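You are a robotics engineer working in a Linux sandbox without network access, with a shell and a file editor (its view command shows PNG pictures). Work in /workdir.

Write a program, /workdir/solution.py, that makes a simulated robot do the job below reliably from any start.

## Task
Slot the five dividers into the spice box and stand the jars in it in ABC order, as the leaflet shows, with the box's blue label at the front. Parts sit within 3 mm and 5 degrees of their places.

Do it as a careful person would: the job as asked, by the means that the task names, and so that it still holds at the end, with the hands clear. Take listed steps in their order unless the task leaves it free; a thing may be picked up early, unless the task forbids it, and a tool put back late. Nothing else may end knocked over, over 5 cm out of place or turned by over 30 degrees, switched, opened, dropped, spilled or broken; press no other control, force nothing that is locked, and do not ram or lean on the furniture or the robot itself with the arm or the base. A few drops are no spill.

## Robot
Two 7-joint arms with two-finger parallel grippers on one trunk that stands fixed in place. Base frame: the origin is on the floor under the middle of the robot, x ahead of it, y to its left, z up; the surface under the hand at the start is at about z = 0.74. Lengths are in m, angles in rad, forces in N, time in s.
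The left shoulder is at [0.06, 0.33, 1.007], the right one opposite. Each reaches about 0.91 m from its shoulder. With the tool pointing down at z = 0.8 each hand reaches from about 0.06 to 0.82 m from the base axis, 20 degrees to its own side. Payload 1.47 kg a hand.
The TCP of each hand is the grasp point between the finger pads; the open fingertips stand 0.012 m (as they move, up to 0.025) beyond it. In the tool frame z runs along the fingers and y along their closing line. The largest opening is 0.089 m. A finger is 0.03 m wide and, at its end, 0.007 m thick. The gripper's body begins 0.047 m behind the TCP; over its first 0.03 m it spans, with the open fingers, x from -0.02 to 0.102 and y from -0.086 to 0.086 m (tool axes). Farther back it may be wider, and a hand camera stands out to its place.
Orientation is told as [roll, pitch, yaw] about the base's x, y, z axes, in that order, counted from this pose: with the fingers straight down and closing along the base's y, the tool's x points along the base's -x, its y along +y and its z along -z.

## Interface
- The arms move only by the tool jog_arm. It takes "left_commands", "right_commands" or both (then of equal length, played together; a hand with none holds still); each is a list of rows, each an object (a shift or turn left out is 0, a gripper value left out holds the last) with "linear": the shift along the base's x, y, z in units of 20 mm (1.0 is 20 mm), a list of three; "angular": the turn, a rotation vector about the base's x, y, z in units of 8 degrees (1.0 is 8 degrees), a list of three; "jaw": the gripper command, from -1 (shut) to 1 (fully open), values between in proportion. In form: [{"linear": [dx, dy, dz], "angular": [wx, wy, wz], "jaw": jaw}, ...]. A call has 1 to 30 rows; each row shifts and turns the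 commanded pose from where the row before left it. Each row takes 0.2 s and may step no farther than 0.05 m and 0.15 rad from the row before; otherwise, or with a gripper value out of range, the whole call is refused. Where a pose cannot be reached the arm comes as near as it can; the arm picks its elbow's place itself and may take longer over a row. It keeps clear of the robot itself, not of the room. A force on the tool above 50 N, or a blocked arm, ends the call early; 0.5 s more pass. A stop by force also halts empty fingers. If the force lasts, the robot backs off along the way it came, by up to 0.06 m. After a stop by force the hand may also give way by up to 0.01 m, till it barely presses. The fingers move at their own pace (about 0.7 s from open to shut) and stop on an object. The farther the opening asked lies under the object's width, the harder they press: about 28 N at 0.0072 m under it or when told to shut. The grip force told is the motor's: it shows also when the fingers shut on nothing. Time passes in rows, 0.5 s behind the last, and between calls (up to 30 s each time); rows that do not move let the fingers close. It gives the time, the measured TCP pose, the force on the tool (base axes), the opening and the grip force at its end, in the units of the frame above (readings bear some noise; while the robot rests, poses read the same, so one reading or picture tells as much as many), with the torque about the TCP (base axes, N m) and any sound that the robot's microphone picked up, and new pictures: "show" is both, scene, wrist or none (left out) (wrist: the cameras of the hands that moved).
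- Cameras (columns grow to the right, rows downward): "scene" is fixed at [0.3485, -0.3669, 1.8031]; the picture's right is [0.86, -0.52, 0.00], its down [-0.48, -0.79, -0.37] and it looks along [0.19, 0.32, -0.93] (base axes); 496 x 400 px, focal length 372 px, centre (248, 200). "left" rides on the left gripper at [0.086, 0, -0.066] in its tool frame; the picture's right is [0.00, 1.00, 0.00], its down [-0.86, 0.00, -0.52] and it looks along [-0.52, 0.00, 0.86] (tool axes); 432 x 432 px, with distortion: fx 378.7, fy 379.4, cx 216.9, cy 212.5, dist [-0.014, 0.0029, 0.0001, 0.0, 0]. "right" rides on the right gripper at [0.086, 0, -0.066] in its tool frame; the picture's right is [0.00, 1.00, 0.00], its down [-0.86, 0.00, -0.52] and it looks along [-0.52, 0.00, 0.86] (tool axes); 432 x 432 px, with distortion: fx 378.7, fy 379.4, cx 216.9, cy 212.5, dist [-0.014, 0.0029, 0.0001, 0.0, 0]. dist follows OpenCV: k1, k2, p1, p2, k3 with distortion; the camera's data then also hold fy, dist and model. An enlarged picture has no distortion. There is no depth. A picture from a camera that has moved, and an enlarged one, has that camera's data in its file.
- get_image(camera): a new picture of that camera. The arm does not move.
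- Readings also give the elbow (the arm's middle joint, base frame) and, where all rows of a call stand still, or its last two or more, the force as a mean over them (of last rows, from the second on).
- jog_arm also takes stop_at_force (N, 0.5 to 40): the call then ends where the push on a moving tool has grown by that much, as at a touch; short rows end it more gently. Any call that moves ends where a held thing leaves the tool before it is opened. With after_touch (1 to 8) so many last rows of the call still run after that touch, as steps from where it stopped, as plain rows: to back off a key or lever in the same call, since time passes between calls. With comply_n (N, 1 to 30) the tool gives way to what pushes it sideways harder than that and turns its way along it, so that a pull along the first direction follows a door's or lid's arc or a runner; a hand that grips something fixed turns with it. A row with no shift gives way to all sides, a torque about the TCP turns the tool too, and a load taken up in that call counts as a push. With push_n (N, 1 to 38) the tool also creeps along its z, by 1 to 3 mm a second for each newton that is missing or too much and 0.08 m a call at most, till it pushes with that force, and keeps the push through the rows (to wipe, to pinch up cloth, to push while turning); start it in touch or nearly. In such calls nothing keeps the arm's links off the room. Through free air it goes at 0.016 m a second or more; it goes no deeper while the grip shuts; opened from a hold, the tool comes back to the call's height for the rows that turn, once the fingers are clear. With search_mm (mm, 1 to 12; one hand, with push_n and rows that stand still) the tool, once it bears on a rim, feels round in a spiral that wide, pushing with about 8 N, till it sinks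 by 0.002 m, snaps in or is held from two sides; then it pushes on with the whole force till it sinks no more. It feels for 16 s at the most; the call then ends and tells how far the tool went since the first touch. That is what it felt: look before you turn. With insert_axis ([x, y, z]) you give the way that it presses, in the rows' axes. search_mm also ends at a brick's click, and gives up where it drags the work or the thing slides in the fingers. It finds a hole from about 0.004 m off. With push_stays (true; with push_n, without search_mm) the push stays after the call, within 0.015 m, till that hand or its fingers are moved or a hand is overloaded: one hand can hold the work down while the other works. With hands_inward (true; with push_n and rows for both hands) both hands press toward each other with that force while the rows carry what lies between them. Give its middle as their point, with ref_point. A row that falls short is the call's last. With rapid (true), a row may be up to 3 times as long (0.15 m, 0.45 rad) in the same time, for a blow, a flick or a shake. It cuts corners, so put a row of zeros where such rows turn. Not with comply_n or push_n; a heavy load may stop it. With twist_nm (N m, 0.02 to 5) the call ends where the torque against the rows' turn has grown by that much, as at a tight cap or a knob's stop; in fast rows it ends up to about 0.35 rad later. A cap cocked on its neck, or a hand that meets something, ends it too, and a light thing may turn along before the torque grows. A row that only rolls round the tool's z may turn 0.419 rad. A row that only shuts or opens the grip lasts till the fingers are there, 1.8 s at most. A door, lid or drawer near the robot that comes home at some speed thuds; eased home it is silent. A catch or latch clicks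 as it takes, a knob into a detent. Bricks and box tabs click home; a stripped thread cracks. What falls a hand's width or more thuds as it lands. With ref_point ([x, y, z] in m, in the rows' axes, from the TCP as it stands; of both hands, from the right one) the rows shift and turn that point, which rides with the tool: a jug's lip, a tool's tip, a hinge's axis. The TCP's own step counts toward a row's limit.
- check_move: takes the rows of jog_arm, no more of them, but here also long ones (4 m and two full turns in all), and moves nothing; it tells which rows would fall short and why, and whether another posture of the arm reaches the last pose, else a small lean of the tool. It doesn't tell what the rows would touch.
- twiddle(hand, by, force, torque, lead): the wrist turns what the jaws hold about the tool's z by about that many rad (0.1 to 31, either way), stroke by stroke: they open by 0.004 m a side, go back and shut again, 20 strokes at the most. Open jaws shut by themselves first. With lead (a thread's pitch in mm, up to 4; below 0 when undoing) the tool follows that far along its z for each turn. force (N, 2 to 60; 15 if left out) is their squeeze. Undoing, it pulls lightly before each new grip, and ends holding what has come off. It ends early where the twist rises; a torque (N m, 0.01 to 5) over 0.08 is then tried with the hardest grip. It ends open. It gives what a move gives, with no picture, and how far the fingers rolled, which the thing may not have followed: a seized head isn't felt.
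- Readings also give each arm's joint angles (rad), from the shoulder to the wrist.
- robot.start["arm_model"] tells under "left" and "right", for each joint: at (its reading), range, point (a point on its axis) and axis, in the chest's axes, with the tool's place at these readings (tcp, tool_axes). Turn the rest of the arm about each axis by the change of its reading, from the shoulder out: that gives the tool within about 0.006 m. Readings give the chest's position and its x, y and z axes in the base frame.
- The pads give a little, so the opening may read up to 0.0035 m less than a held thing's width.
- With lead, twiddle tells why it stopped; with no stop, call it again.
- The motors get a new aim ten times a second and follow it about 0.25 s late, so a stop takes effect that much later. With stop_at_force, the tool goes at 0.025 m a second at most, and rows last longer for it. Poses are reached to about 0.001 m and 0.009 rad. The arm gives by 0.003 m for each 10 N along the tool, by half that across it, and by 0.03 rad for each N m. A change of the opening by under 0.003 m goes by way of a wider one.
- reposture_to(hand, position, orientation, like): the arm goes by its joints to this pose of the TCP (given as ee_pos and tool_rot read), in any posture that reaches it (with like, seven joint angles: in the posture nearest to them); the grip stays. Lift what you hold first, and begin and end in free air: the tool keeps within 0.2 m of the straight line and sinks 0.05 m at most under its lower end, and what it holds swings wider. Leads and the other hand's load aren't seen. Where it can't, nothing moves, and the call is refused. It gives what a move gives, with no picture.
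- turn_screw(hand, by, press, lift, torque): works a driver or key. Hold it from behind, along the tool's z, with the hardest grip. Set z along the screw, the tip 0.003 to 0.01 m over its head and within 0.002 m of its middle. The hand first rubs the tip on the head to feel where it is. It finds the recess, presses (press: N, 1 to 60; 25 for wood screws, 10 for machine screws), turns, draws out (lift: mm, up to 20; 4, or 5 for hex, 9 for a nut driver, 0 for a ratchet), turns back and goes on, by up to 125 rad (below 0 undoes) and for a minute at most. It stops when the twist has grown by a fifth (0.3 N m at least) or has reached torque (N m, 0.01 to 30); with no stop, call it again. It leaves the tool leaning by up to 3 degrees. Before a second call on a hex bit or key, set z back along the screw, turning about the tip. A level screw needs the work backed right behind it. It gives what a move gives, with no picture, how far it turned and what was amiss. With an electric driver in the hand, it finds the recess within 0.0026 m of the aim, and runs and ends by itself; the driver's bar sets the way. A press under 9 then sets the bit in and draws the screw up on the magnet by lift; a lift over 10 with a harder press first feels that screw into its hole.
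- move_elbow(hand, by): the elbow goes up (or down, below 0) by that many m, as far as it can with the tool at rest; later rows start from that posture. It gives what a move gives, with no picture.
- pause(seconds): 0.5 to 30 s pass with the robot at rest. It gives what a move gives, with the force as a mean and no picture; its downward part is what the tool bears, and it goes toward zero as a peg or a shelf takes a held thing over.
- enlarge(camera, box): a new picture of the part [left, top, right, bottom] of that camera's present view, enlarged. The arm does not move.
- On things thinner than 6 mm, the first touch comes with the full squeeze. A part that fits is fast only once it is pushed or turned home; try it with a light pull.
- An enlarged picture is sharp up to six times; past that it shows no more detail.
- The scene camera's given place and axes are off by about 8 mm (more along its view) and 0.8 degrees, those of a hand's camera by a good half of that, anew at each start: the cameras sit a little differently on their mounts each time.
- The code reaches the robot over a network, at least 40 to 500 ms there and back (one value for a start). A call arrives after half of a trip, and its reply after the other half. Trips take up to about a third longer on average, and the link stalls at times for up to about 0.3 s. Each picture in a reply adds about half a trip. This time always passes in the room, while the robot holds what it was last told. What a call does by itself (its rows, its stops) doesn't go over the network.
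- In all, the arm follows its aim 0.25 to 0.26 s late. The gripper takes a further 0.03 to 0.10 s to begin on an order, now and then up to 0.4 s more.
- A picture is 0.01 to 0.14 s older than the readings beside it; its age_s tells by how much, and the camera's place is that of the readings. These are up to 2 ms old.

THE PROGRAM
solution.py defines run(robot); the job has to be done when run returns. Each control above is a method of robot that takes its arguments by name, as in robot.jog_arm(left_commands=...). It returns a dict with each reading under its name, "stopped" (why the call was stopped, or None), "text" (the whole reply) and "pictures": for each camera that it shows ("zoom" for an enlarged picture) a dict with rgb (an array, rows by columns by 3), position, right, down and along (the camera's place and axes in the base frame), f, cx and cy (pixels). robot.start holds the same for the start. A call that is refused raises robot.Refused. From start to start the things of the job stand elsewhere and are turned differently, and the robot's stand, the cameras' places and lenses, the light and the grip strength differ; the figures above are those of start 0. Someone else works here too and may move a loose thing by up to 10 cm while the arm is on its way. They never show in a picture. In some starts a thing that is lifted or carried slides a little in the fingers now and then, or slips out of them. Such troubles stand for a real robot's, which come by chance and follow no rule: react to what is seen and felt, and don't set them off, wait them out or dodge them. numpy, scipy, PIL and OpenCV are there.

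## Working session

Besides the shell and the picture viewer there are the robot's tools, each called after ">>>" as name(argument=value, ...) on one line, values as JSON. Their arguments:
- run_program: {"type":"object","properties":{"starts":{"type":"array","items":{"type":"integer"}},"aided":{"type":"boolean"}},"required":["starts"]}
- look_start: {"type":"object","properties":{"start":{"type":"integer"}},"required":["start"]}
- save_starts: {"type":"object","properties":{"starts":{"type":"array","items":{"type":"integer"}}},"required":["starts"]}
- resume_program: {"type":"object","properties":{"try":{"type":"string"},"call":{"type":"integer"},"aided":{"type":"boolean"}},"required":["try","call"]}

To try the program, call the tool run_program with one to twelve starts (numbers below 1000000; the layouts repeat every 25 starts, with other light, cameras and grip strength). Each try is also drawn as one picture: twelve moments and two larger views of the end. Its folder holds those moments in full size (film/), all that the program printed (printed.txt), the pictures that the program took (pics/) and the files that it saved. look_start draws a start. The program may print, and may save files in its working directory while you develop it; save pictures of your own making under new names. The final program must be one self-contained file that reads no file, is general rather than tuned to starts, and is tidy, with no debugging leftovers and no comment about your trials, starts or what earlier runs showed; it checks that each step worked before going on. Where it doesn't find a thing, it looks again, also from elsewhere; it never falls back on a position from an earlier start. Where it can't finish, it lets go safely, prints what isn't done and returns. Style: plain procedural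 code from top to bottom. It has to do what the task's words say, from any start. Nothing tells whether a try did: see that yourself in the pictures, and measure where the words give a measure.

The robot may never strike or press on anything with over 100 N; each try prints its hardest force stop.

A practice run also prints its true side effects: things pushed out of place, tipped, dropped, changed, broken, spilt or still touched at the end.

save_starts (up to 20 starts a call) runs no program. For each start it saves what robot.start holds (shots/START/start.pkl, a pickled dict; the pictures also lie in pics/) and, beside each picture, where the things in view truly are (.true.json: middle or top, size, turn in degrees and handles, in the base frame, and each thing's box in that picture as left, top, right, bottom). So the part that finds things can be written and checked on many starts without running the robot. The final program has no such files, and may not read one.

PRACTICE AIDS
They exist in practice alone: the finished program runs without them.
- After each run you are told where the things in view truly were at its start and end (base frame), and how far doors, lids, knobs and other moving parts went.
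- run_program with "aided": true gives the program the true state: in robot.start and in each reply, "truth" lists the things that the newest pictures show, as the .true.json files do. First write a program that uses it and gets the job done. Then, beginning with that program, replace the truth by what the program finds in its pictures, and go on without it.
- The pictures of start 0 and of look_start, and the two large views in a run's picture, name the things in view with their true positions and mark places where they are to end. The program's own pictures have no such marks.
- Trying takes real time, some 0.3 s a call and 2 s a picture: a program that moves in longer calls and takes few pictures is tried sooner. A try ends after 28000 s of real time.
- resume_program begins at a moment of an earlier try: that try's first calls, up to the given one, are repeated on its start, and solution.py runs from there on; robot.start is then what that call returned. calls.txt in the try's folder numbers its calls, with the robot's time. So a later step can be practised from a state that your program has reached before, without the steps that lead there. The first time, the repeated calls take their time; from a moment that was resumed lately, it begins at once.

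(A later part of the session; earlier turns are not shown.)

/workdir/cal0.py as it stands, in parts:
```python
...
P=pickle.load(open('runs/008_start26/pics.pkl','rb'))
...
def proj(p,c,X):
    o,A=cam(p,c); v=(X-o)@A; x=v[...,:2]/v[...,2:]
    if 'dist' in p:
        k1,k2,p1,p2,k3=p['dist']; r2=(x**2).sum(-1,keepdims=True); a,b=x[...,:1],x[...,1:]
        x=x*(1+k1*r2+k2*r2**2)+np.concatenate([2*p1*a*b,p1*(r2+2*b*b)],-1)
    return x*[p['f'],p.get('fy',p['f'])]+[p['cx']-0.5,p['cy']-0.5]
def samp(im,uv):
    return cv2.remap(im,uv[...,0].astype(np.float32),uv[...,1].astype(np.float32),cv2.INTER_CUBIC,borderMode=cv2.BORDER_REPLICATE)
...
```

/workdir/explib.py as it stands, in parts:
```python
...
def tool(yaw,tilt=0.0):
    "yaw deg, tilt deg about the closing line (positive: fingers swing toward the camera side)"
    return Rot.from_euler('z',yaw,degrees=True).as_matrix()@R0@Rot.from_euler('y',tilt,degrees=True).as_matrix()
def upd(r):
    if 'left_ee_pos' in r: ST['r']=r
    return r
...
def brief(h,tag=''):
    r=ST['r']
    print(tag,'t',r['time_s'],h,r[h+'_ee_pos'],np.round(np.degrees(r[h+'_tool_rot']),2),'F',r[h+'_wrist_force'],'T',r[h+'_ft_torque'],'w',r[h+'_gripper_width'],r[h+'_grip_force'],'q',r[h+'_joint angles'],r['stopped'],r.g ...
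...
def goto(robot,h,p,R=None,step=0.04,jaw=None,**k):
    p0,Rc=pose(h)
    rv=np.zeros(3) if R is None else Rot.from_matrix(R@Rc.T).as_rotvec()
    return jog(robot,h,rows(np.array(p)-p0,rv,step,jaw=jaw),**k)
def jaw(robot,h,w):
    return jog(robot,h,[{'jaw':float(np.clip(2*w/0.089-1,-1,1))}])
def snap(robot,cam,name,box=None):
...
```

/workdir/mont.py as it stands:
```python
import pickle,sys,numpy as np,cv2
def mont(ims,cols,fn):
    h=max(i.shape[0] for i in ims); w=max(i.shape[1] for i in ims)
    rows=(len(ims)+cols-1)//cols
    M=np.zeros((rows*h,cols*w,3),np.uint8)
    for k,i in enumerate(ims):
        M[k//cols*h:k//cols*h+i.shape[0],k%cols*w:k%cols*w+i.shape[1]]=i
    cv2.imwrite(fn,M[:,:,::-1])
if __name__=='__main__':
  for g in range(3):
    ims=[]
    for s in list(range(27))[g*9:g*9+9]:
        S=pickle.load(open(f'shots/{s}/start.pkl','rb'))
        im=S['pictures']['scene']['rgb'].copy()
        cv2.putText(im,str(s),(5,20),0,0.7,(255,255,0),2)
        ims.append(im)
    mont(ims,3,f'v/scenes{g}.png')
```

>>> run_program(starts=[6,7,9,11,13,15,17,18], aided=true)

```text
start 6: the program ran to its end; ended at 224 s after 124 calls; force stops 0; side effects: none; picture: runs/012_start6/film.png
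truly, at the start (base frame, m): spice box middle [0.61, -0.138, 0.766], turned -95.0 degrees; long divider middle [0.647, -0.431, 0.766], turned -64.0 degrees; long divider middle [0.575, -0.467, 0.766], turned -64.0 degrees; short divider middle [0.539, -0.484, 0.766], turned -64.0 degrees; short divider middle [0.611, -0.449, 0.766], turned -64.0 degrees; short divider middle [0.683, -0.414, 0.766], turned -64.0 degrees; anise jar middle [0.64, 0.227, 0.779], turned -88.0 degrees; basil jar middle [0.732, 0.166, 0.779], turned -77.0 degrees; chilli jar middle [0.437, 0.272, 0.779], turned -138.0 degrees; dill jar middle [0.641, 0.055, 0.779], turned -111.0 degrees; fennel jar middle [0.802, 0.239, 0.779], turned -55.0 degrees; ginger jar middle [0.463, -0.03, 0.779], turned -7.0 degrees; mace jar middle [0.728, 0.334, 0.779], turned -36.0 degrees; nutmeg jar middle [0.473, 0.162, 0.779], turned -136.0 degrees; pepper jar middle [0.718, 0.079, 0.779], turned -116.0 degrees; salt jar middle [0.632, 0.157, 0.779], turned -130.0 degrees
truly, at the end (base frame, m): spice box middle [0.61, -0.138, 0.766], turned -95.0 degrees; long divider middle [0.646, -0.432, 0.766], turned -64.0 degrees; long divider middle [0.575, -0.466, 0.766], turned -64.0 degrees; short divider middle [0.539, -0.485, 0.766], turned -64.0 degrees; short divider middle [0.61, -0.449, 0.766], turned -64.0 degrees; short divider middle [0.682, -0.414, 0.766], turned -64.0 degrees; basil jar middle [0.732, 0.166, 0.779], turned -77.0 degrees; dill jar middle [0.641, 0.055, 0.779], turned -111.0 degrees; fennel jar middle [0.802, 0.239, 0.779], turned -55.0 degrees; ginger jar middle [0.464, -0.03, 0.779], turned -8.0 degrees; mace jar middle [0.728, 0.334, 0.779], turned -36.0 degrees; nutmeg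 jar middle [0.473, 0.163, 0.779], turned -135.0 degrees; thyme jar middle [0.474, 0.057, 0.779], turned -104.0 degrees; turmeric jar middle [0.718, 0.256, 0.779], turned -15.0 degrees; divider stand middle [0.611, -0.449, 0.75], turned -64.0 degrees; spice box leaflet middle [0.912, -0.089, 0.873], turned -81.0 degrees
  MOVED hover anise jar6 108.2 anise jar6 [0.64  0.227 0.779] [0.635, 0.282, 0.779] -80.0 0 hands [0.6396, 0.2275, 0.8702] [0.4003, -0.4002, 0.9997]

start 7: the program ran to its end; ended at 234 s after 144 calls; force stops 0; side effects: none; picture: runs/012_start7/film.png
truly, at the start (base frame, m): spice box middle [0.593, -0.011, 0.766], turned -80.0 degrees; long divider middle [0.583, -0.275, 0.766], turned -59.0 degrees; long divider middle [0.514, -0.316, 0.766], turned -59.0 degrees; short divider middle [0.48, -0.337, 0.766], turned -59.0 degrees; short divider middle [0.549, -0.296, 0.766], turned -59.0 degrees; short divider middle [0.617, -0.255, 0.766], turned -59.0 degrees; anise jar middle [0.639, 0.334, 0.779], turned -97.0 degrees; basil jar middle [0.812, 0.185, 0.779], turned -71.0 degrees; chilli jar middle [0.476, 0.412, 0.779], turned -113.0 degrees; dill jar middle [0.634, 0.173, 0.779], turned -103.0 degrees; fennel jar middle [0.804, 0.345, 0.779], turned 99.0 degrees; ginger jar middle [0.556, 0.186, 0.779], turned -100.0 degrees; mace jar middle [0.646, 0.44, 0.779], turned 41.0 degrees; nutmeg jar middle [0.473, 0.288, 0.779], turned -90.0 degrees; pepper jar middle [0.724, 0.167, 0.779], turned -88.0 degrees; salt jar middle [0.628, 0.258, 0.779], turned -118.0 degrees
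truly, at the end (base frame, m): spice box middle [0.593, -0.011, 0.766], turned -80.0 degrees; long divider middle [0.58, -0.276, 0.766], turned -59.0 degrees; long divider middle [0.513, -0.318, 0.766], turned -59.0 degrees; short divider middle [0.479, -0.336, 0.766], turned -59.0 degrees; short divider middle [0.547, -0.297, 0.766], turned -59.0 degrees; short divider middle [0.617, -0.254, 0.766], turned -59.0 degrees; anise jar middle [0.638, 0.334, 0.779], turned -96.0 degrees; basil jar middle [0.812, 0.185, 0.779], turned -71.0 degrees; chilli jar middle [0.475, 0.411, 0.779], turned -113.0 degrees; dill jar middle [0.633, 0.174, 0.779], turned -103.0 degrees; fennel jar middle [0.804, 0.345, 0.779], turned 99.0 degrees; ginger jar middle [0.557, 0.187, 0.779], turned -101.0 degrees; mace jar middle [0.646, 0.439, 0.779], turned 40.0 degrees; nutmeg jar middle [0.473, 0.289, 0.779], turned -90.0 degrees; pepper jar middle [0.724, 0.169, 0.779], turned -88.0 degrees; salt jar middle [0.629, 0.259, 0.779], turned -117.0 degrees

start 9: the program ran to its end; ended at 197 s after 122 calls; force stops 0; side effects: none; picture: runs/012_start9/film.png
truly, at the start (base frame, m): spice box middle [0.628, -0.165, 0.766], turned -78.0 degrees; long divider middle [0.672, -0.469, 0.766], turned -113.0 degrees; long divider middle [0.598, -0.437, 0.766], turned -113.0 degrees; short divider middle [0.561, -0.421, 0.766], turned -113.0 degrees; short divider middle [0.635, -0.453, 0.766], turned -113.0 degrees; short divider middle [0.708, -0.484, 0.766], turned -113.0 degrees; anise jar middle [0.68, 0.191, 0.779], turned -84.0 degrees; basil jar middle [0.775, 0.118, 0.779], turned -92.0 degrees; chilli jar middle [0.521, 0.216, 0.779], turned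 -133.0 degrees; dill jar middle [0.687, 0.027, 0.779], turned -15.0 degrees; fennel jar middle [0.852, 0.22, 0.779], turned -76.0 degrees; ginger jar middle [0.517, 0.029, 0.779], turned -78.0 degrees; mace jar middle [0.677, 0.295, 0.779], turned -91.0 degrees; nutmeg jar middle [0.525, 0.109, 0.779], turned -109.0 degrees; pepper jar middle [0.777, 0.044, 0.779], turned -97.0 degrees; salt jar middle [0.69, 0.105, 0.779], turned -108.0 degrees
truly, at the end (base frame, m): spice box middle [0.628, -0.165, 0.766], turned -78.0 degrees; long divider middle [0.671, -0.468, 0.766], turned -113.0 degrees; long divider middle [0.597, -0.436, 0.766], turned -113.0 degrees; short divider middle [0.561, -0.422, 0.766], turned -113.0 degrees; short divider middle [0.634, -0.452, 0.766], turned -113.0 degrees; short divider middle [0.709, -0.484, 0.766], turned -113.0 degrees; anise jar middle [0.68, 0.191, 0.779], turned -83.0 degrees; basil jar middle [0.775, 0.118, 0.779], turned -92.0 degrees; chilli jar middle [0.522, 0.216, 0.779], turned -133.0 degrees; dill jar middle [0.687, 0.027, 0.779], turned -15.0 degrees; fennel jar middle [0.852, 0.22, 0.779], turned -76.0 degrees; ginger jar middle [0.517, 0.029, 0.779], turned -78.0 degrees; mace jar middle [0.677, 0.296, 0.779], turned -91.0 degrees; nutmeg jar middle [0.525, 0.109, 0.779], turned -110.0 degrees; pepper jar middle [0.777, 0.044, 0.779], turned -97.0 degrees; salt jar middle [0.69, 0.104, 0.779], turned -107.0 degrees

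start 11: the program ran to its end; ended at 221 s after 142 calls; force stops 0; side effects: none; picture: runs/012_start11/film.png
truly, at the start (base frame, m): spice box middle [0.641, -0.044, 0.766], turned -90.0 degrees; long divider middle [0.601, -0.328, 0.766], turned -110.0 degrees; long divider middle [0.526, -0.3, 0.766], turned -110.0 degrees; short divider middle [0.489, -0.286, 0.766], turned -110.0 degrees; short divider middle [0.564, -0.314, 0.766], turned -110.0 degrees; short divider middle [0.639, -0.342, 0.766], turned -110.0 degrees; anise jar middle [0.637, 0.343, 0.779], turned -84.0 degrees; basil jar middle [0.72, 0.259, 0.779], turned -90.0 degrees; chilli jar middle [0.535, 0.41, 0.779], turned -81.0 degrees; dill jar middle [0.636, 0.167, 0.779], turned -113.0 degrees; fennel jar middle [0.796, 0.406, 0.779], turned -42.0 degrees; ginger jar middle [0.53, 0.16, 0.779], turned -93.0 degrees; mace jar middle [0.606, 0.45, 0.779], turned -90.0 degrees; nutmeg jar middle [0.556, 0.322, 0.779], turned -120.0 degrees; pepper jar middle [0.764, 0.2, 0.779], turned -94.0 degrees; salt jar middle [0.646, 0.252, 0.779], turned -122.0 degrees
truly, at the end (base frame, m): spice box middle [0.641, -0.044, 0.766], turned -90.0 degrees; long divider middle [0.6, -0.326, 0.766], turned -110.0 degrees; long divider middle [0.524, -0.298, 0.766], turned -110.0 degrees; short divider middle [0.486, -0.284, 0.766], turned -110.0 degrees; short divider middle [0.561, -0.312, 0.766], turned -110.0 degrees; short divider middle [0.636, -0.339, 0.766], turned -110.0 degrees; anise jar middle [0.637, 0.343, 0.779], turned -84.0 degrees; basil jar middle [0.721, 0.259, 0.779], turned -90.0 degrees; chilli jar middle [0.534, 0.41, 0.779], turned -81.0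 degrees; dill jar middle [0.637, 0.168, 0.779], turned -113.0 degrees; fennel jar middle [0.796, 0.406, 0.779], turned -42.0 degrees; ginger jar middle [0.531, 0.159, 0.779], turned -93.0 degrees; mace jar middle [0.607, 0.451, 0.779], turned -90.0 degrees; nutmeg jar middle [0.556, 0.323, 0.779], turned -120.0 degrees; pepper jar middle [0.764, 0.2, 0.779], turned -94.0 degrees; salt jar middle [0.646, 0.251, 0.779], turned -122.0 degrees
  SLID short divider4 [-0.1, 0, 0] [ 0.0001  0.0002 -0.0026] 0 0.0 0.0048 [0.464, -0.313, 0.863]
  SLID short divider4 [0.1, 0, 0] [ 0.0006 -0.0005 -0.0024] 0 0.0 0.0048 [0.564, -0.314, 0.863]
  SLID short divider4 [0, 0, -0.09] [ 0.      0.     -0.0028] 0 0.0 0.0048 [0.564, -0.312, 0.773]
  STOP carry short divider5 75.1 stopped in row 5 (right hand): the held thing left the tool; the commanded pose is now the measured one []
  SLID short divider5 [0, 0, 0.1] [-0.0034  0.0033 -0.1003] 8 0.0 0.0001 [0.636, -0.339, 0.766]
lost t 75.1 right [0.6371, -0.342, 0.8876] [-1.1000e-01  0.0000e+00 -1.1001e+02] F [0.3, -0.4, 0.6] T [0.0, 0.01, -0.01] w 0.0001 16.1 q [0.401, 0.482, -0.504, 1.693, 0.264, 1.035, -1.412] stopped in row 5 (right hand): the held thing left the tool; the commanded pose is now the measured one None

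start 13: the program ran to its end; ended at 262 s after 154 calls; force stops 0; side effects: none; picture: runs/012_start13/film.png
truly, at the start (base frame, m): spice box middle [0.644, 0.016, 0.766], turned 4.0 degrees; long divider middle [0.642, -0.285, 0.766], turned -121.0 degrees; long divider middle [0.574, -0.243, 0.766], turned -121.0 degrees; short divider middle [0.54, -0.222, 0.766], turned -121.0 degrees; short divider middle [0.608, -0.264, 0.766], turned -121.0 degrees; short divider middle [0.676, -0.306, 0.766], turned -121.0 degrees; anise jar middle [0.633, 0.332, 0.779], turned -94.0 degrees; basil jar middle [0.713, 0.251, 0.779], turned -110.0 degrees; chilli jar middle [0.453, 0.42, 0.779], turned -136.0 degrees; dill jar middle [0.62, 0.166, 0.779], turned -96.0 degrees; fennel jar middle [0.801, 0.299, 0.779], turned -76.0 degrees; ginger jar middle [0.513, 0.186, 0.779], turned -68.0 degrees; mace jar middle [0.611, 0.448, 0.779], turned -101.0 degrees; nutmeg jar middle [0.547, 0.359, 0.779], turned -120.0 degrees; pepper jar middle [0.722, 0.174, 0.779], turned -91.0 degrees; salt jar middle [0.627, 0.234, 0.779], turned -90.0 degrees
truly, at the end (base frame, m): spice box middle [0.644, 0.016, 0.766], turned 4.0 degrees; long divider middle [0.642, -0.285, 0.766], turned -121.0 degrees; long divider middle [0.572, -0.244, 0.766], turned -121.0 degrees; short divider middle [0.539, -0.222, 0.766], turned -121.0 degrees; short divider middle [0.614, -0.268, 0.773], turned -121.0 degrees; short divider middle [0.677, -0.305, 0.766], turned -121.0 degrees; anise jar middle [0.633, 0.332, 0.779], turned -91.0 degrees; basil jar middle [0.713, 0.249, 0.779], turned -114.0 degrees; chilli jar middle [0.453, 0.42, 0.779], turned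 -139.0 degrees; dill jar middle [0.62, 0.167, 0.779], turned -96.0 degrees; fennel jar middle [0.801, 0.299, 0.779], turned -76.0 degrees; ginger jar middle [0.512, 0.184, 0.779], turned -66.0 degrees; mace jar middle [0.611, 0.448, 0.779], turned -101.0 degrees; nutmeg jar middle [0.546, 0.359, 0.779], turned -120.0 degrees; pepper jar middle [0.721, 0.174, 0.779], turned -91.0 degrees; salt jar middle [0.627, 0.233, 0.779], turned -91.0 degrees
  SLID short divider4 [0, 0, 0.1] [ 0.0056 -0.0048 -0.0913] 28 0.0 0.0001 [0.614, -0.268, 0.773]
  STOP carry short divider4 63.7 stopped in row 1 (right hand): the held thing left the tool; the commanded pose is now the measured one []
  SLID short divider4 [-0.1, 0, 0] [ 0.0058 -0.0052 -0.0929] 28 0.0 0.0001 [0.614, -0.268, 0.773]
lost t 63.7 right [0.6073, -0.2632, 0.8883] [   0.      0.   -121.01] F [0.2, -0.6, 0.7] T [0.01, 0.01, 0.02] w 0.0001 21.9 q [0.346, 0.358, -0.251, 1.822, 0.105, 0.974, -0.979] stopped in row 1 (right hand): the held thing left the tool; the commanded pose is now the measured one None

start 15: the program ran to its end; ended at 290 s after 155 calls; force stops 0; side effects: none; picture: runs/012_start15/film.png
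truly, at the start (base frame, m): spice box middle [0.637, 0.035, 0.766], turned -90.0 degrees; long divider middle [0.606, -0.283, 0.766], turned -119.0 degrees; long divider middle [0.536, -0.244, 0.766], turned -119.0 degrees; short divider middle [0.501, -0.224, 0.766], turned -119.0 degrees; short divider middle [0.571, -0.263, 0.766], turned -119.0 degrees; short divider middle [0.641, -0.302, 0.766], turned -119.0 degrees; anise jar middle [0.646, 0.389, 0.779], turned -179.0 degrees; basil jar middle [0.747, 0.309, 0.779], turned -111.0 degrees; chilli jar middle [0.525, 0.476, 0.779], turned -127.0 degrees; dill jar middle [0.616, 0.213, 0.779], turned -109.0 degrees; fennel jar middle [0.828, 0.372, 0.779], turned -50.0 degrees; ginger jar middle [0.462, 0.224, 0.779], turned 9.0 degrees; mace jar middle [0.602, 0.505, 0.779], turned -75.0 degrees; nutmeg jar middle [0.455, 0.362, 0.779], turned -139.0 degrees; pepper jar middle [0.722, 0.231, 0.779], turned -102.0 degrees; salt jar middle [0.632, 0.309, 0.779], turned -137.0 degrees
truly, at the end (base frame, m): spice box middle [0.637, 0.035, 0.766], turned -90.0 degrees; long divider middle [0.605, -0.283, 0.766], turned -119.0 degrees; long divider middle [0.534, -0.244, 0.766], turned -119.0 degrees; short divider middle [0.501, -0.224, 0.766], turned -119.0 degrees; short divider middle [0.571, -0.263, 0.766], turned -119.0 degrees; short divider middle [0.641, -0.302, 0.766], turned -119.0 degrees; anise jar middle [0.646, 0.39, 0.779], turned -179.0 degrees; basil jar middle [0.746, 0.309, 0.779], turned -110.0 degrees; chilli jar middle [0.525, 0.476, 0.779], turned -127.0 degrees; dill jar middle [0.616, 0.212, 0.779], turned -105.0 degrees; fennel jar middle [0.828, 0.372, 0.779], turned -50.0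 degrees; ginger jar middle [0.462, 0.224, 0.779], turned 9.0 degrees; mace jar middle [0.601, 0.505, 0.779], turned -69.0 degrees; nutmeg jar middle [0.455, 0.363, 0.779], turned -139.0 degrees; pepper jar middle [0.723, 0.231, 0.779], turned -102.0 degrees; salt jar middle [0.632, 0.309, 0.779], turned -137.0 degrees

start 17: the program ran to its end; ended at 239 s after 154 calls; force stops 0; side effects: none; picture: runs/012_start17/film.png
truly, at the start (base frame, m): spice box middle [0.598, 0.01, 0.766], turned -176.0 degrees; long divider middle [0.603, -0.233, 0.766], turned -52.0 degrees; long divider middle [0.54, -0.282, 0.766], turned -52.0 degrees; short divider middle [0.508, -0.307, 0.766], turned -52.0 degrees; short divider middle [0.571, -0.258, 0.766], turned -52.0 degrees; short divider middle [0.635, -0.209, 0.766], turned -52.0 degrees; anise jar middle [0.628, 0.391, 0.779], turned -99.0 degrees; basil jar middle [0.71, 0.29, 0.779], turned -94.0 degrees; chilli jar middle [0.472, 0.482, 0.779], turned -166.0 degrees; dill jar middle [0.625, 0.158, 0.779], turned -113.0 degrees; fennel jar middle [0.774, 0.375, 0.779], turned 90.0 degrees; ginger jar middle [0.543, 0.16, 0.779], turned -95.0 degrees; mace jar middle [0.602, 0.492, 0.779], turned -68.0 degrees; nutmeg jar middle [0.532, 0.389, 0.779], turned -110.0 degrees; pepper jar middle [0.647, 0.238, 0.779], turned -100.0 degrees; salt jar middle [0.63, 0.317, 0.779], turned -116.0 degrees
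truly, at the end (base frame, m): spice box middle [0.598, 0.01, 0.766], turned -176.0 degrees; long divider middle [0.602, -0.234, 0.766], turned -52.0 degrees; long divider middle [0.54, -0.282, 0.766], turned -52.0 degrees; short divider middle [0.508, -0.307, 0.766], turned -52.0 degrees; short divider middle [0.571, -0.257, 0.766], turned -52.0 degrees; short divider middle [0.635, -0.209, 0.766], turned -52.0 degrees; anise jar middle [0.628, 0.391, 0.779], turned -100.0 degrees; basil jar middle [0.709, 0.289, 0.779], turned -93.0 degrees; chilli jar middle [0.472, 0.481, 0.779], turned -166.0 degrees; dill jar middle [0.616, 0.146, 0.779], turned -104.0 degrees; fennel jar middle [0.774, 0.375, 0.779], turned 90.0 degrees; ginger jar middle [0.544, 0.16, 0.779], turned -95.0 degrees; mace jar middle [0.602, 0.493, 0.779], turned -68.0 degrees; nutmeg jar middle [0.53, 0.389, 0.779], turned -110.0 degrees; pepper jar middle [0.646, 0.238, 0.779], turned -100.0 degrees; salt jar middle [0.63, 0.316, 0.779], turned -116.0 degrees
  SLID dill jar9 [0, 0, 0.1] [-0.0096 -0.0127 -0.0986] 7 8.0 0.032 [0.615, 0.145, 0.781]
  STOP carry dill jar9 150.8 stopped in row 3 (left hand): the held thing left the tool; the commanded pose is now the measured one []
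  SLID dill jar9 [-0.1, 0, 0] [ 0.0087 -0.0105 -0.1009] 0 9.0 0.0 [0.616, 0.146, 0.779]
lost t 150.8 left [0.6078, 0.157, 0.9167] [-6.0000e-02  1.7000e-01  1.3333e+02] F [0.2, -1.0, -0.2] T [0.03, -0.01, 0.0] w 0.0 22.6 q [-0.51, 0.642, 1.051, 1.648, -0.592, 1.201, -0.138] stopped in row 3 (left hand): the held thing left the tool; the commanded pose is now the measured one None

start 18: the program ran to its end; ended at 214 s after 142 calls; force stops 0; side effects: none; picture: runs/012_start18/film.png
truly, at the start (base frame, m): spice box middle [0.565, -0.071, 0.766], turned -98.0 degrees; long divider middle [0.656, -0.377, 0.766], turned -56.0 degrees; long divider middle [0.589, -0.422, 0.766], turned -56.0 degrees; short divider middle [0.556, -0.444, 0.766], turned -56.0 degrees; short divider middle [0.623, -0.399, 0.766], turned -56.0 degrees; short divider middle [0.689, -0.354, 0.766], turned -56.0 degrees; anise jar middle [0.635, 0.277, 0.779], turned -92.0 degrees; basil jar middle [0.803, 0.204, 0.779], turned -76.0 degrees; chilli jar middle [0.437, 0.299, 0.779], turned -78.0 degrees; dill jar middle [0.627, 0.132, 0.779], turned -102.0 degrees; fennel jar middle [0.737, 0.373, 0.779], turned -85.0 degrees; ginger jar middle [0.537, 0.127, 0.779], turned -100.0 degrees; mace jar middle [0.588, 0.348, 0.779], turned -85.0 degrees; nutmeg jar middle [0.476, 0.224, 0.779], turned -41.0 degrees; pepper jar middle [0.74, 0.03, 0.779], turned 66.0 degrees; salt jar middle [0.72, 0.149, 0.779], turned -125.0 degrees
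truly, at the end (base frame, m): spice box middle [0.565, -0.071, 0.766], turned -98.0 degrees; long divider middle [0.589, -0.422, 0.766], turned -56.0 degrees; short divider middle [0.556, -0.443, 0.766], turned -56.0 degrees; anise jar middle [0.635, 0.276, 0.779], turned -92.0 degrees; basil jar middle [0.803, 0.204, 0.779], turned -76.0 degrees; chilli jar middle [0.437, 0.3, 0.779], turned -78.0 degrees; dill jar middle [0.627, 0.133, 0.779], turned -102.0 degrees; fennel jar middle [0.737, 0.374, 0.779], turned -84.0 degrees; ginger jar middle [0.536, 0.126, 0.779], turned -100.0 degrees; mace jar middle [0.587, 0.346, 0.779], turned -84.0 degrees; nutmeg jar middle [0.479, 0.228, 0.779], turned -29.0 degrees; pepper jar middle [0.74, 0.03, 0.779], turned 66.0 degrees; salt jar middle [0.72, 0.149, 0.779], turned -125.0 degrees; thyme jar middle [0.606, 0.21, 0.779], turned -73.0 degrees; turmeric jar middle [0.731, 0.279, 0.779], turned -115.0 degrees; spice box leaflet middle [0.917, -0.09, 0.873], turned -96.0 degrees
  STOP carry nutmeg jar13 195.5 stopped in row 5 (left hand): the held thing left the tool; the commanded pose is now the measured one []
  SLID nutmeg jar13 [0, 0, 0.1] [ 0.002   0.0041 -0.0995] 0 12.0 0.0 [0.479, 0.228, 0.779]
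lost t 195.5 left [0.4769, 0.2237, 0.9162] [  0.17   0.   135.79] F [0.2, 0.5, -0.1] T [-0.01, -0.02, -0.01] w 0.0 20.6 q [1.922, 0.421, -1.768, 2.248, 0.485, 1.038, -0.897] stopped in row 5 (left hand): the held thing left the tool; the commanded pose is now the measured one None
```

```bash
cd /workdir; python3 - <<'E'
import cv2,glob
from mont import mont
f=sorted(glob.glob('runs/012*/lost*.png')); print(f)
mont([cv2.imread(x)[:,:,::-1] for x in f if 'losts' not in x],4,'v/a.png')
E
```

```text
['runs/012_start11/lost5.png', 'runs/012_start11/losts5.png', 'runs/012_start13/lost4.png', 'runs/012_start13/losts4.png', 'runs/012_start17/lost9.png', 'runs/012_start17/losts9.png', 'runs/012_start18/lost13.png', 'runs/012_start18/losts13.png']
```

View /workdir/v/a.png

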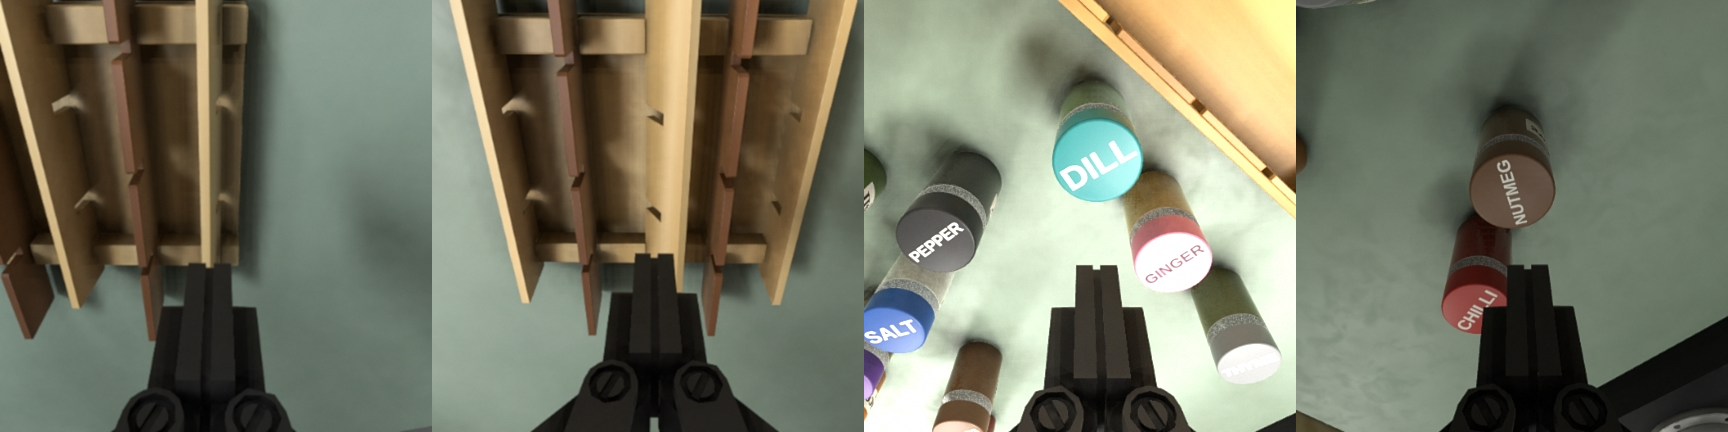

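```bash
cd /workdir; python3 - <<'E'
import cv2,pickle
from mont import mont
ims=[]
for s in list(range(27))+[50]:
    S=pickle.load(open(f'shots/{s}/start.pkl','rb'))
    im=cv2.resize(S['pictures']['left']['rgb'],None,fx=0.5,fy=0.5,interpolation=cv2.INTER_AREA); cv2.putText(im,str(s),(5,20),0,0.7,(255,255,0),2); ims.append(im)
mont(ims,7,'v/a.png')
E
```

```text
(no output)
```

View /workdir/v/a.png

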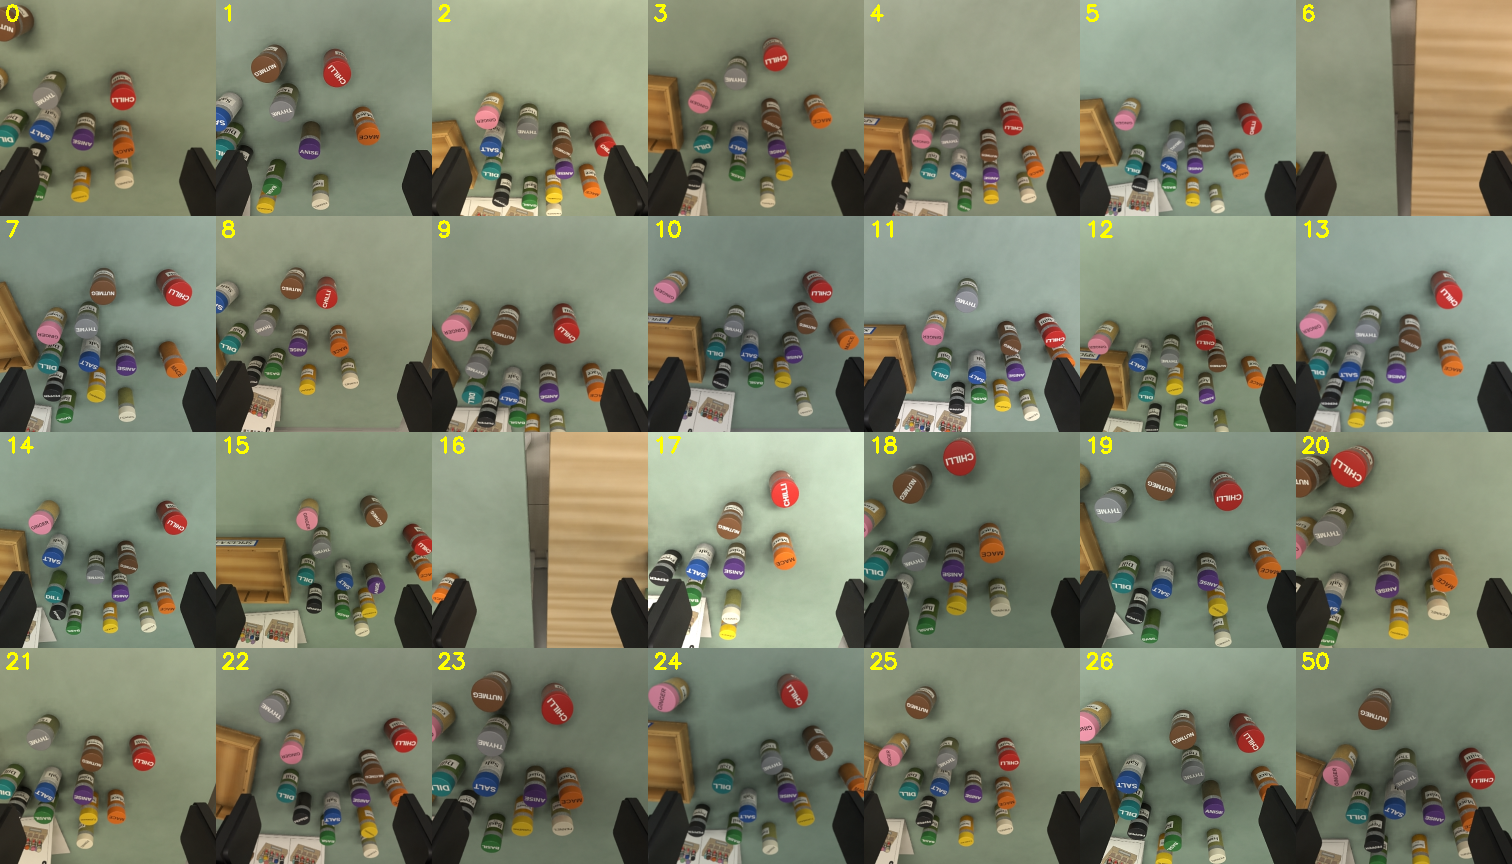

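```bash
cd /workdir; cat > e6.py <<'E'
def run(robot):
    upd(robot.start)
    goto(robot,'left',[0.42,0.3,1.05],tool(90))
    R=Rot.from_euler('x',-59,degrees=True).as_matrix()
    goto(robot,'left',[0.42,0.3,1.05],tool(170))
    goto(robot,'left',[0.42,0.3,1.05],tool(250))
    goto(robot,'left',[0.45,0.22,1.03],R@tool(270)); brief('left')
    goto(robot,'right',[0.45,-0.1,0.93],tool(-90)); brief('right')
    for w in (0.089,0.05,0.005):
        jaw(robot,'right',w); upd(robot.pause(seconds=1)); snap(robot,'left','h%d'%(w*1000))
    goto(robot,'right',[0.45,-0.1,0.93],tool(-180)); brief('right')
    for w in (0.005,0.05):
        jaw(robot,'right',w); upd(robot.pause(seconds=1)); snap(robot,'left','s%d'%(w*1000))
    goto(robot,'right',[0.45,-0.1,0.83],tool(-180)); brief('right'); upd(robot.pause(seconds=1)); snap(robot,'left','u')
    goto(robot,'right',[0.5,-0.3,1.0],tool(-110)); p=snap(robot,'right','t'); print([t for t in p['truth'] if 'stand' in t['name'] or 'leaf' in t['name']])
    goto(robot,'right',[0.6,-0.15,1.0],tool(0,-15)); p=snap(robot,'right','t2'); print([t for t in p['truth'] if 'stand' in t['name'] or 'leaf' in t['name']])
E
cat explib.py e6.py > solution.py
```

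```text
(no output)
```

>>> run_program(starts=[26], aided=true)

```text
start 26: the program ran to its end; ended at 45 s after 28 calls; force stops 0; side effects: none; picture: runs/013_start26/film.png
truly, at the start (base frame, m): spice box middle [0.62, -0.105, 0.766], turned -88.0 degrees; long divider middle [0.537, -0.399, 0.766], turned -118.0 degrees; long divider middle [0.466, -0.362, 0.766], turned -118.0 degrees; short divider middle [0.431, -0.343, 0.766], turned -118.0 degrees; short divider middle [0.502, -0.38, 0.766], turned -118.0 degrees; short divider middle [0.573, -0.417, 0.766], turned -118.0 degrees; anise jar middle [0.641, 0.243, 0.779], turned 81.0 degrees; basil jar middle [0.759, 0.152, 0.779], turned -36.0 degrees; chilli jar middle [0.481, 0.292, 0.779], turned -140.0 degrees; dill jar middle [0.644, 0.067, 0.779], turned -110.0 degrees; fennel jar middle [0.816, 0.264, 0.779], turned -60.0 degrees; ginger jar middle [0.457, 0.026, 0.779], turned -82.0 degrees; mace jar middle [0.603, 0.355, 0.779], turned -87.0 degrees; nutmeg jar middle [0.474, 0.182, 0.779], turned -65.0 degrees; pepper jar middle [0.712, 0.074, 0.779], turned -104.0 degrees; salt jar middle [0.57, 0.078, 0.779], turned -96.0 degrees
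truly, at the end (base frame, m): spice box middle [0.62, -0.105, 0.766], turned -88.0 degrees; long divider middle [0.537, -0.399, 0.766], turned -118.0 degrees; long divider middle [0.466, -0.362, 0.766], turned -118.0 degrees; short divider middle [0.431, -0.343, 0.766], turned -118.0 degrees; short divider middle [0.502, -0.38, 0.766], turned -118.0 degrees; short divider middle [0.573, -0.417, 0.766], turned -118.0 degrees; anise jar middle [0.641, 0.243, 0.779], turned 81.0 degrees; basil jar middle [0.759, 0.152, 0.779], turned -36.0 degrees; chilli jar middle [0.481, 0.292, 0.779], turned -140.0 degrees; dill jar middle [0.644, 0.067, 0.779], turned -110.0 degrees; fennel jar middle [0.816, 0.264, 0.779], turned -60.0 degrees; ginger jar middle [0.457, 0.026, 0.779], turned -82.0 degrees; mace jar middle [0.603, 0.355, 0.779], turned -87.0 degrees; nutmeg jar middle [0.474, 0.182, 0.779], turned -65.0 degrees; pepper jar middle [0.712, 0.074, 0.779], turned -104.0 degrees; salt jar middle [0.57, 0.078, 0.779], turned -96.0 degrees
 t 11.7 left [0.4506, 0.219, 1.0312] [  0.4  -58.79 -90.7 ] F [-0.2, 0.3, 0.1] T [-0.03, 0.01, -0.02] w 0.089 0.1 q [0.311, -0.195, -0.508, 2.286, 0.925, 1.401, 1.033] None None
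 t 15.0 right [0.4487, -0.0987, 0.9315] [  0.     0.23 -89.78] F [0.1, 0.6, 0.2] T [0.01, 0.01, 0.01] w 0.0889 0.0 q [0.618, -0.019, -0.082, 2.169, 0.002, 0.99, -1.038] None None
 t 28.1 right [0.4513, -0.1009, 0.9284] [-1.1000e-01 -2.3000e-01  1.7956e+02] F [-0.1, -0.1, 1.1] T [-0.02, 0.0, 0.02] w 0.0061 0.0 q [0.579, -0.009, -0.051, 2.168, 0.002, 0.986, 0.534] None None
 t 35.8 right [0.4505, -0.1008, 0.8297] [ 4.0000e-01 -6.0000e-02 -1.7968e+02] F [-0.5, 0.6, 0.1] T [0.01, -0.02, 0.01] w 0.0498 0.1 q [0.574, 0.157, -0.04, 2.283, 0.0, 0.707, 0.527] None None
[]
[]
```

```bash
cd /workdir; cat > ortho_hand.py <<'E'
import pickle,glob,cv2,numpy as np
from cal0 import proj,samp
from mont import mont
from scipy.spatial.transform import Rotation as Rot
d=sorted(glob.glob('runs/*'))[-1]; P=pickle.load(open(d+'/pics.pkl','rb'))
ims=[]
for n in ['h89','h50','h5','s5','s50','u']:
    p=P[n]; s=p['state']; t=np.array(s['right_ee_pos'])
    a=np.arange(-140,140,0.5)/1000; b=np.arange(220,-50,-0.5)/1000+(0.1 if n=='u' else 0)
    X=t+np.stack(np.broadcast_arrays(a[None],0,b[:,None]),-1)
    im=samp(p['rgb'],proj(p,np.zeros(6),X)); im=(255*(im/255.)**0.6).astype(np.uint8)
    for k in range(0,560,40): cv2.line(im,(k,0),(k,540),(255,0,0) if k==280 else (0,160,255),1)
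    for k in range(0,540,40): cv2.line(im,(0,k),(560,k),(255,0,0) if k==440 else (0,160,255),1)
    ims.append(im)
mont(ims,3,'v/a.png')
E
python3 ortho_hand.py
```

```text
(no output)
```

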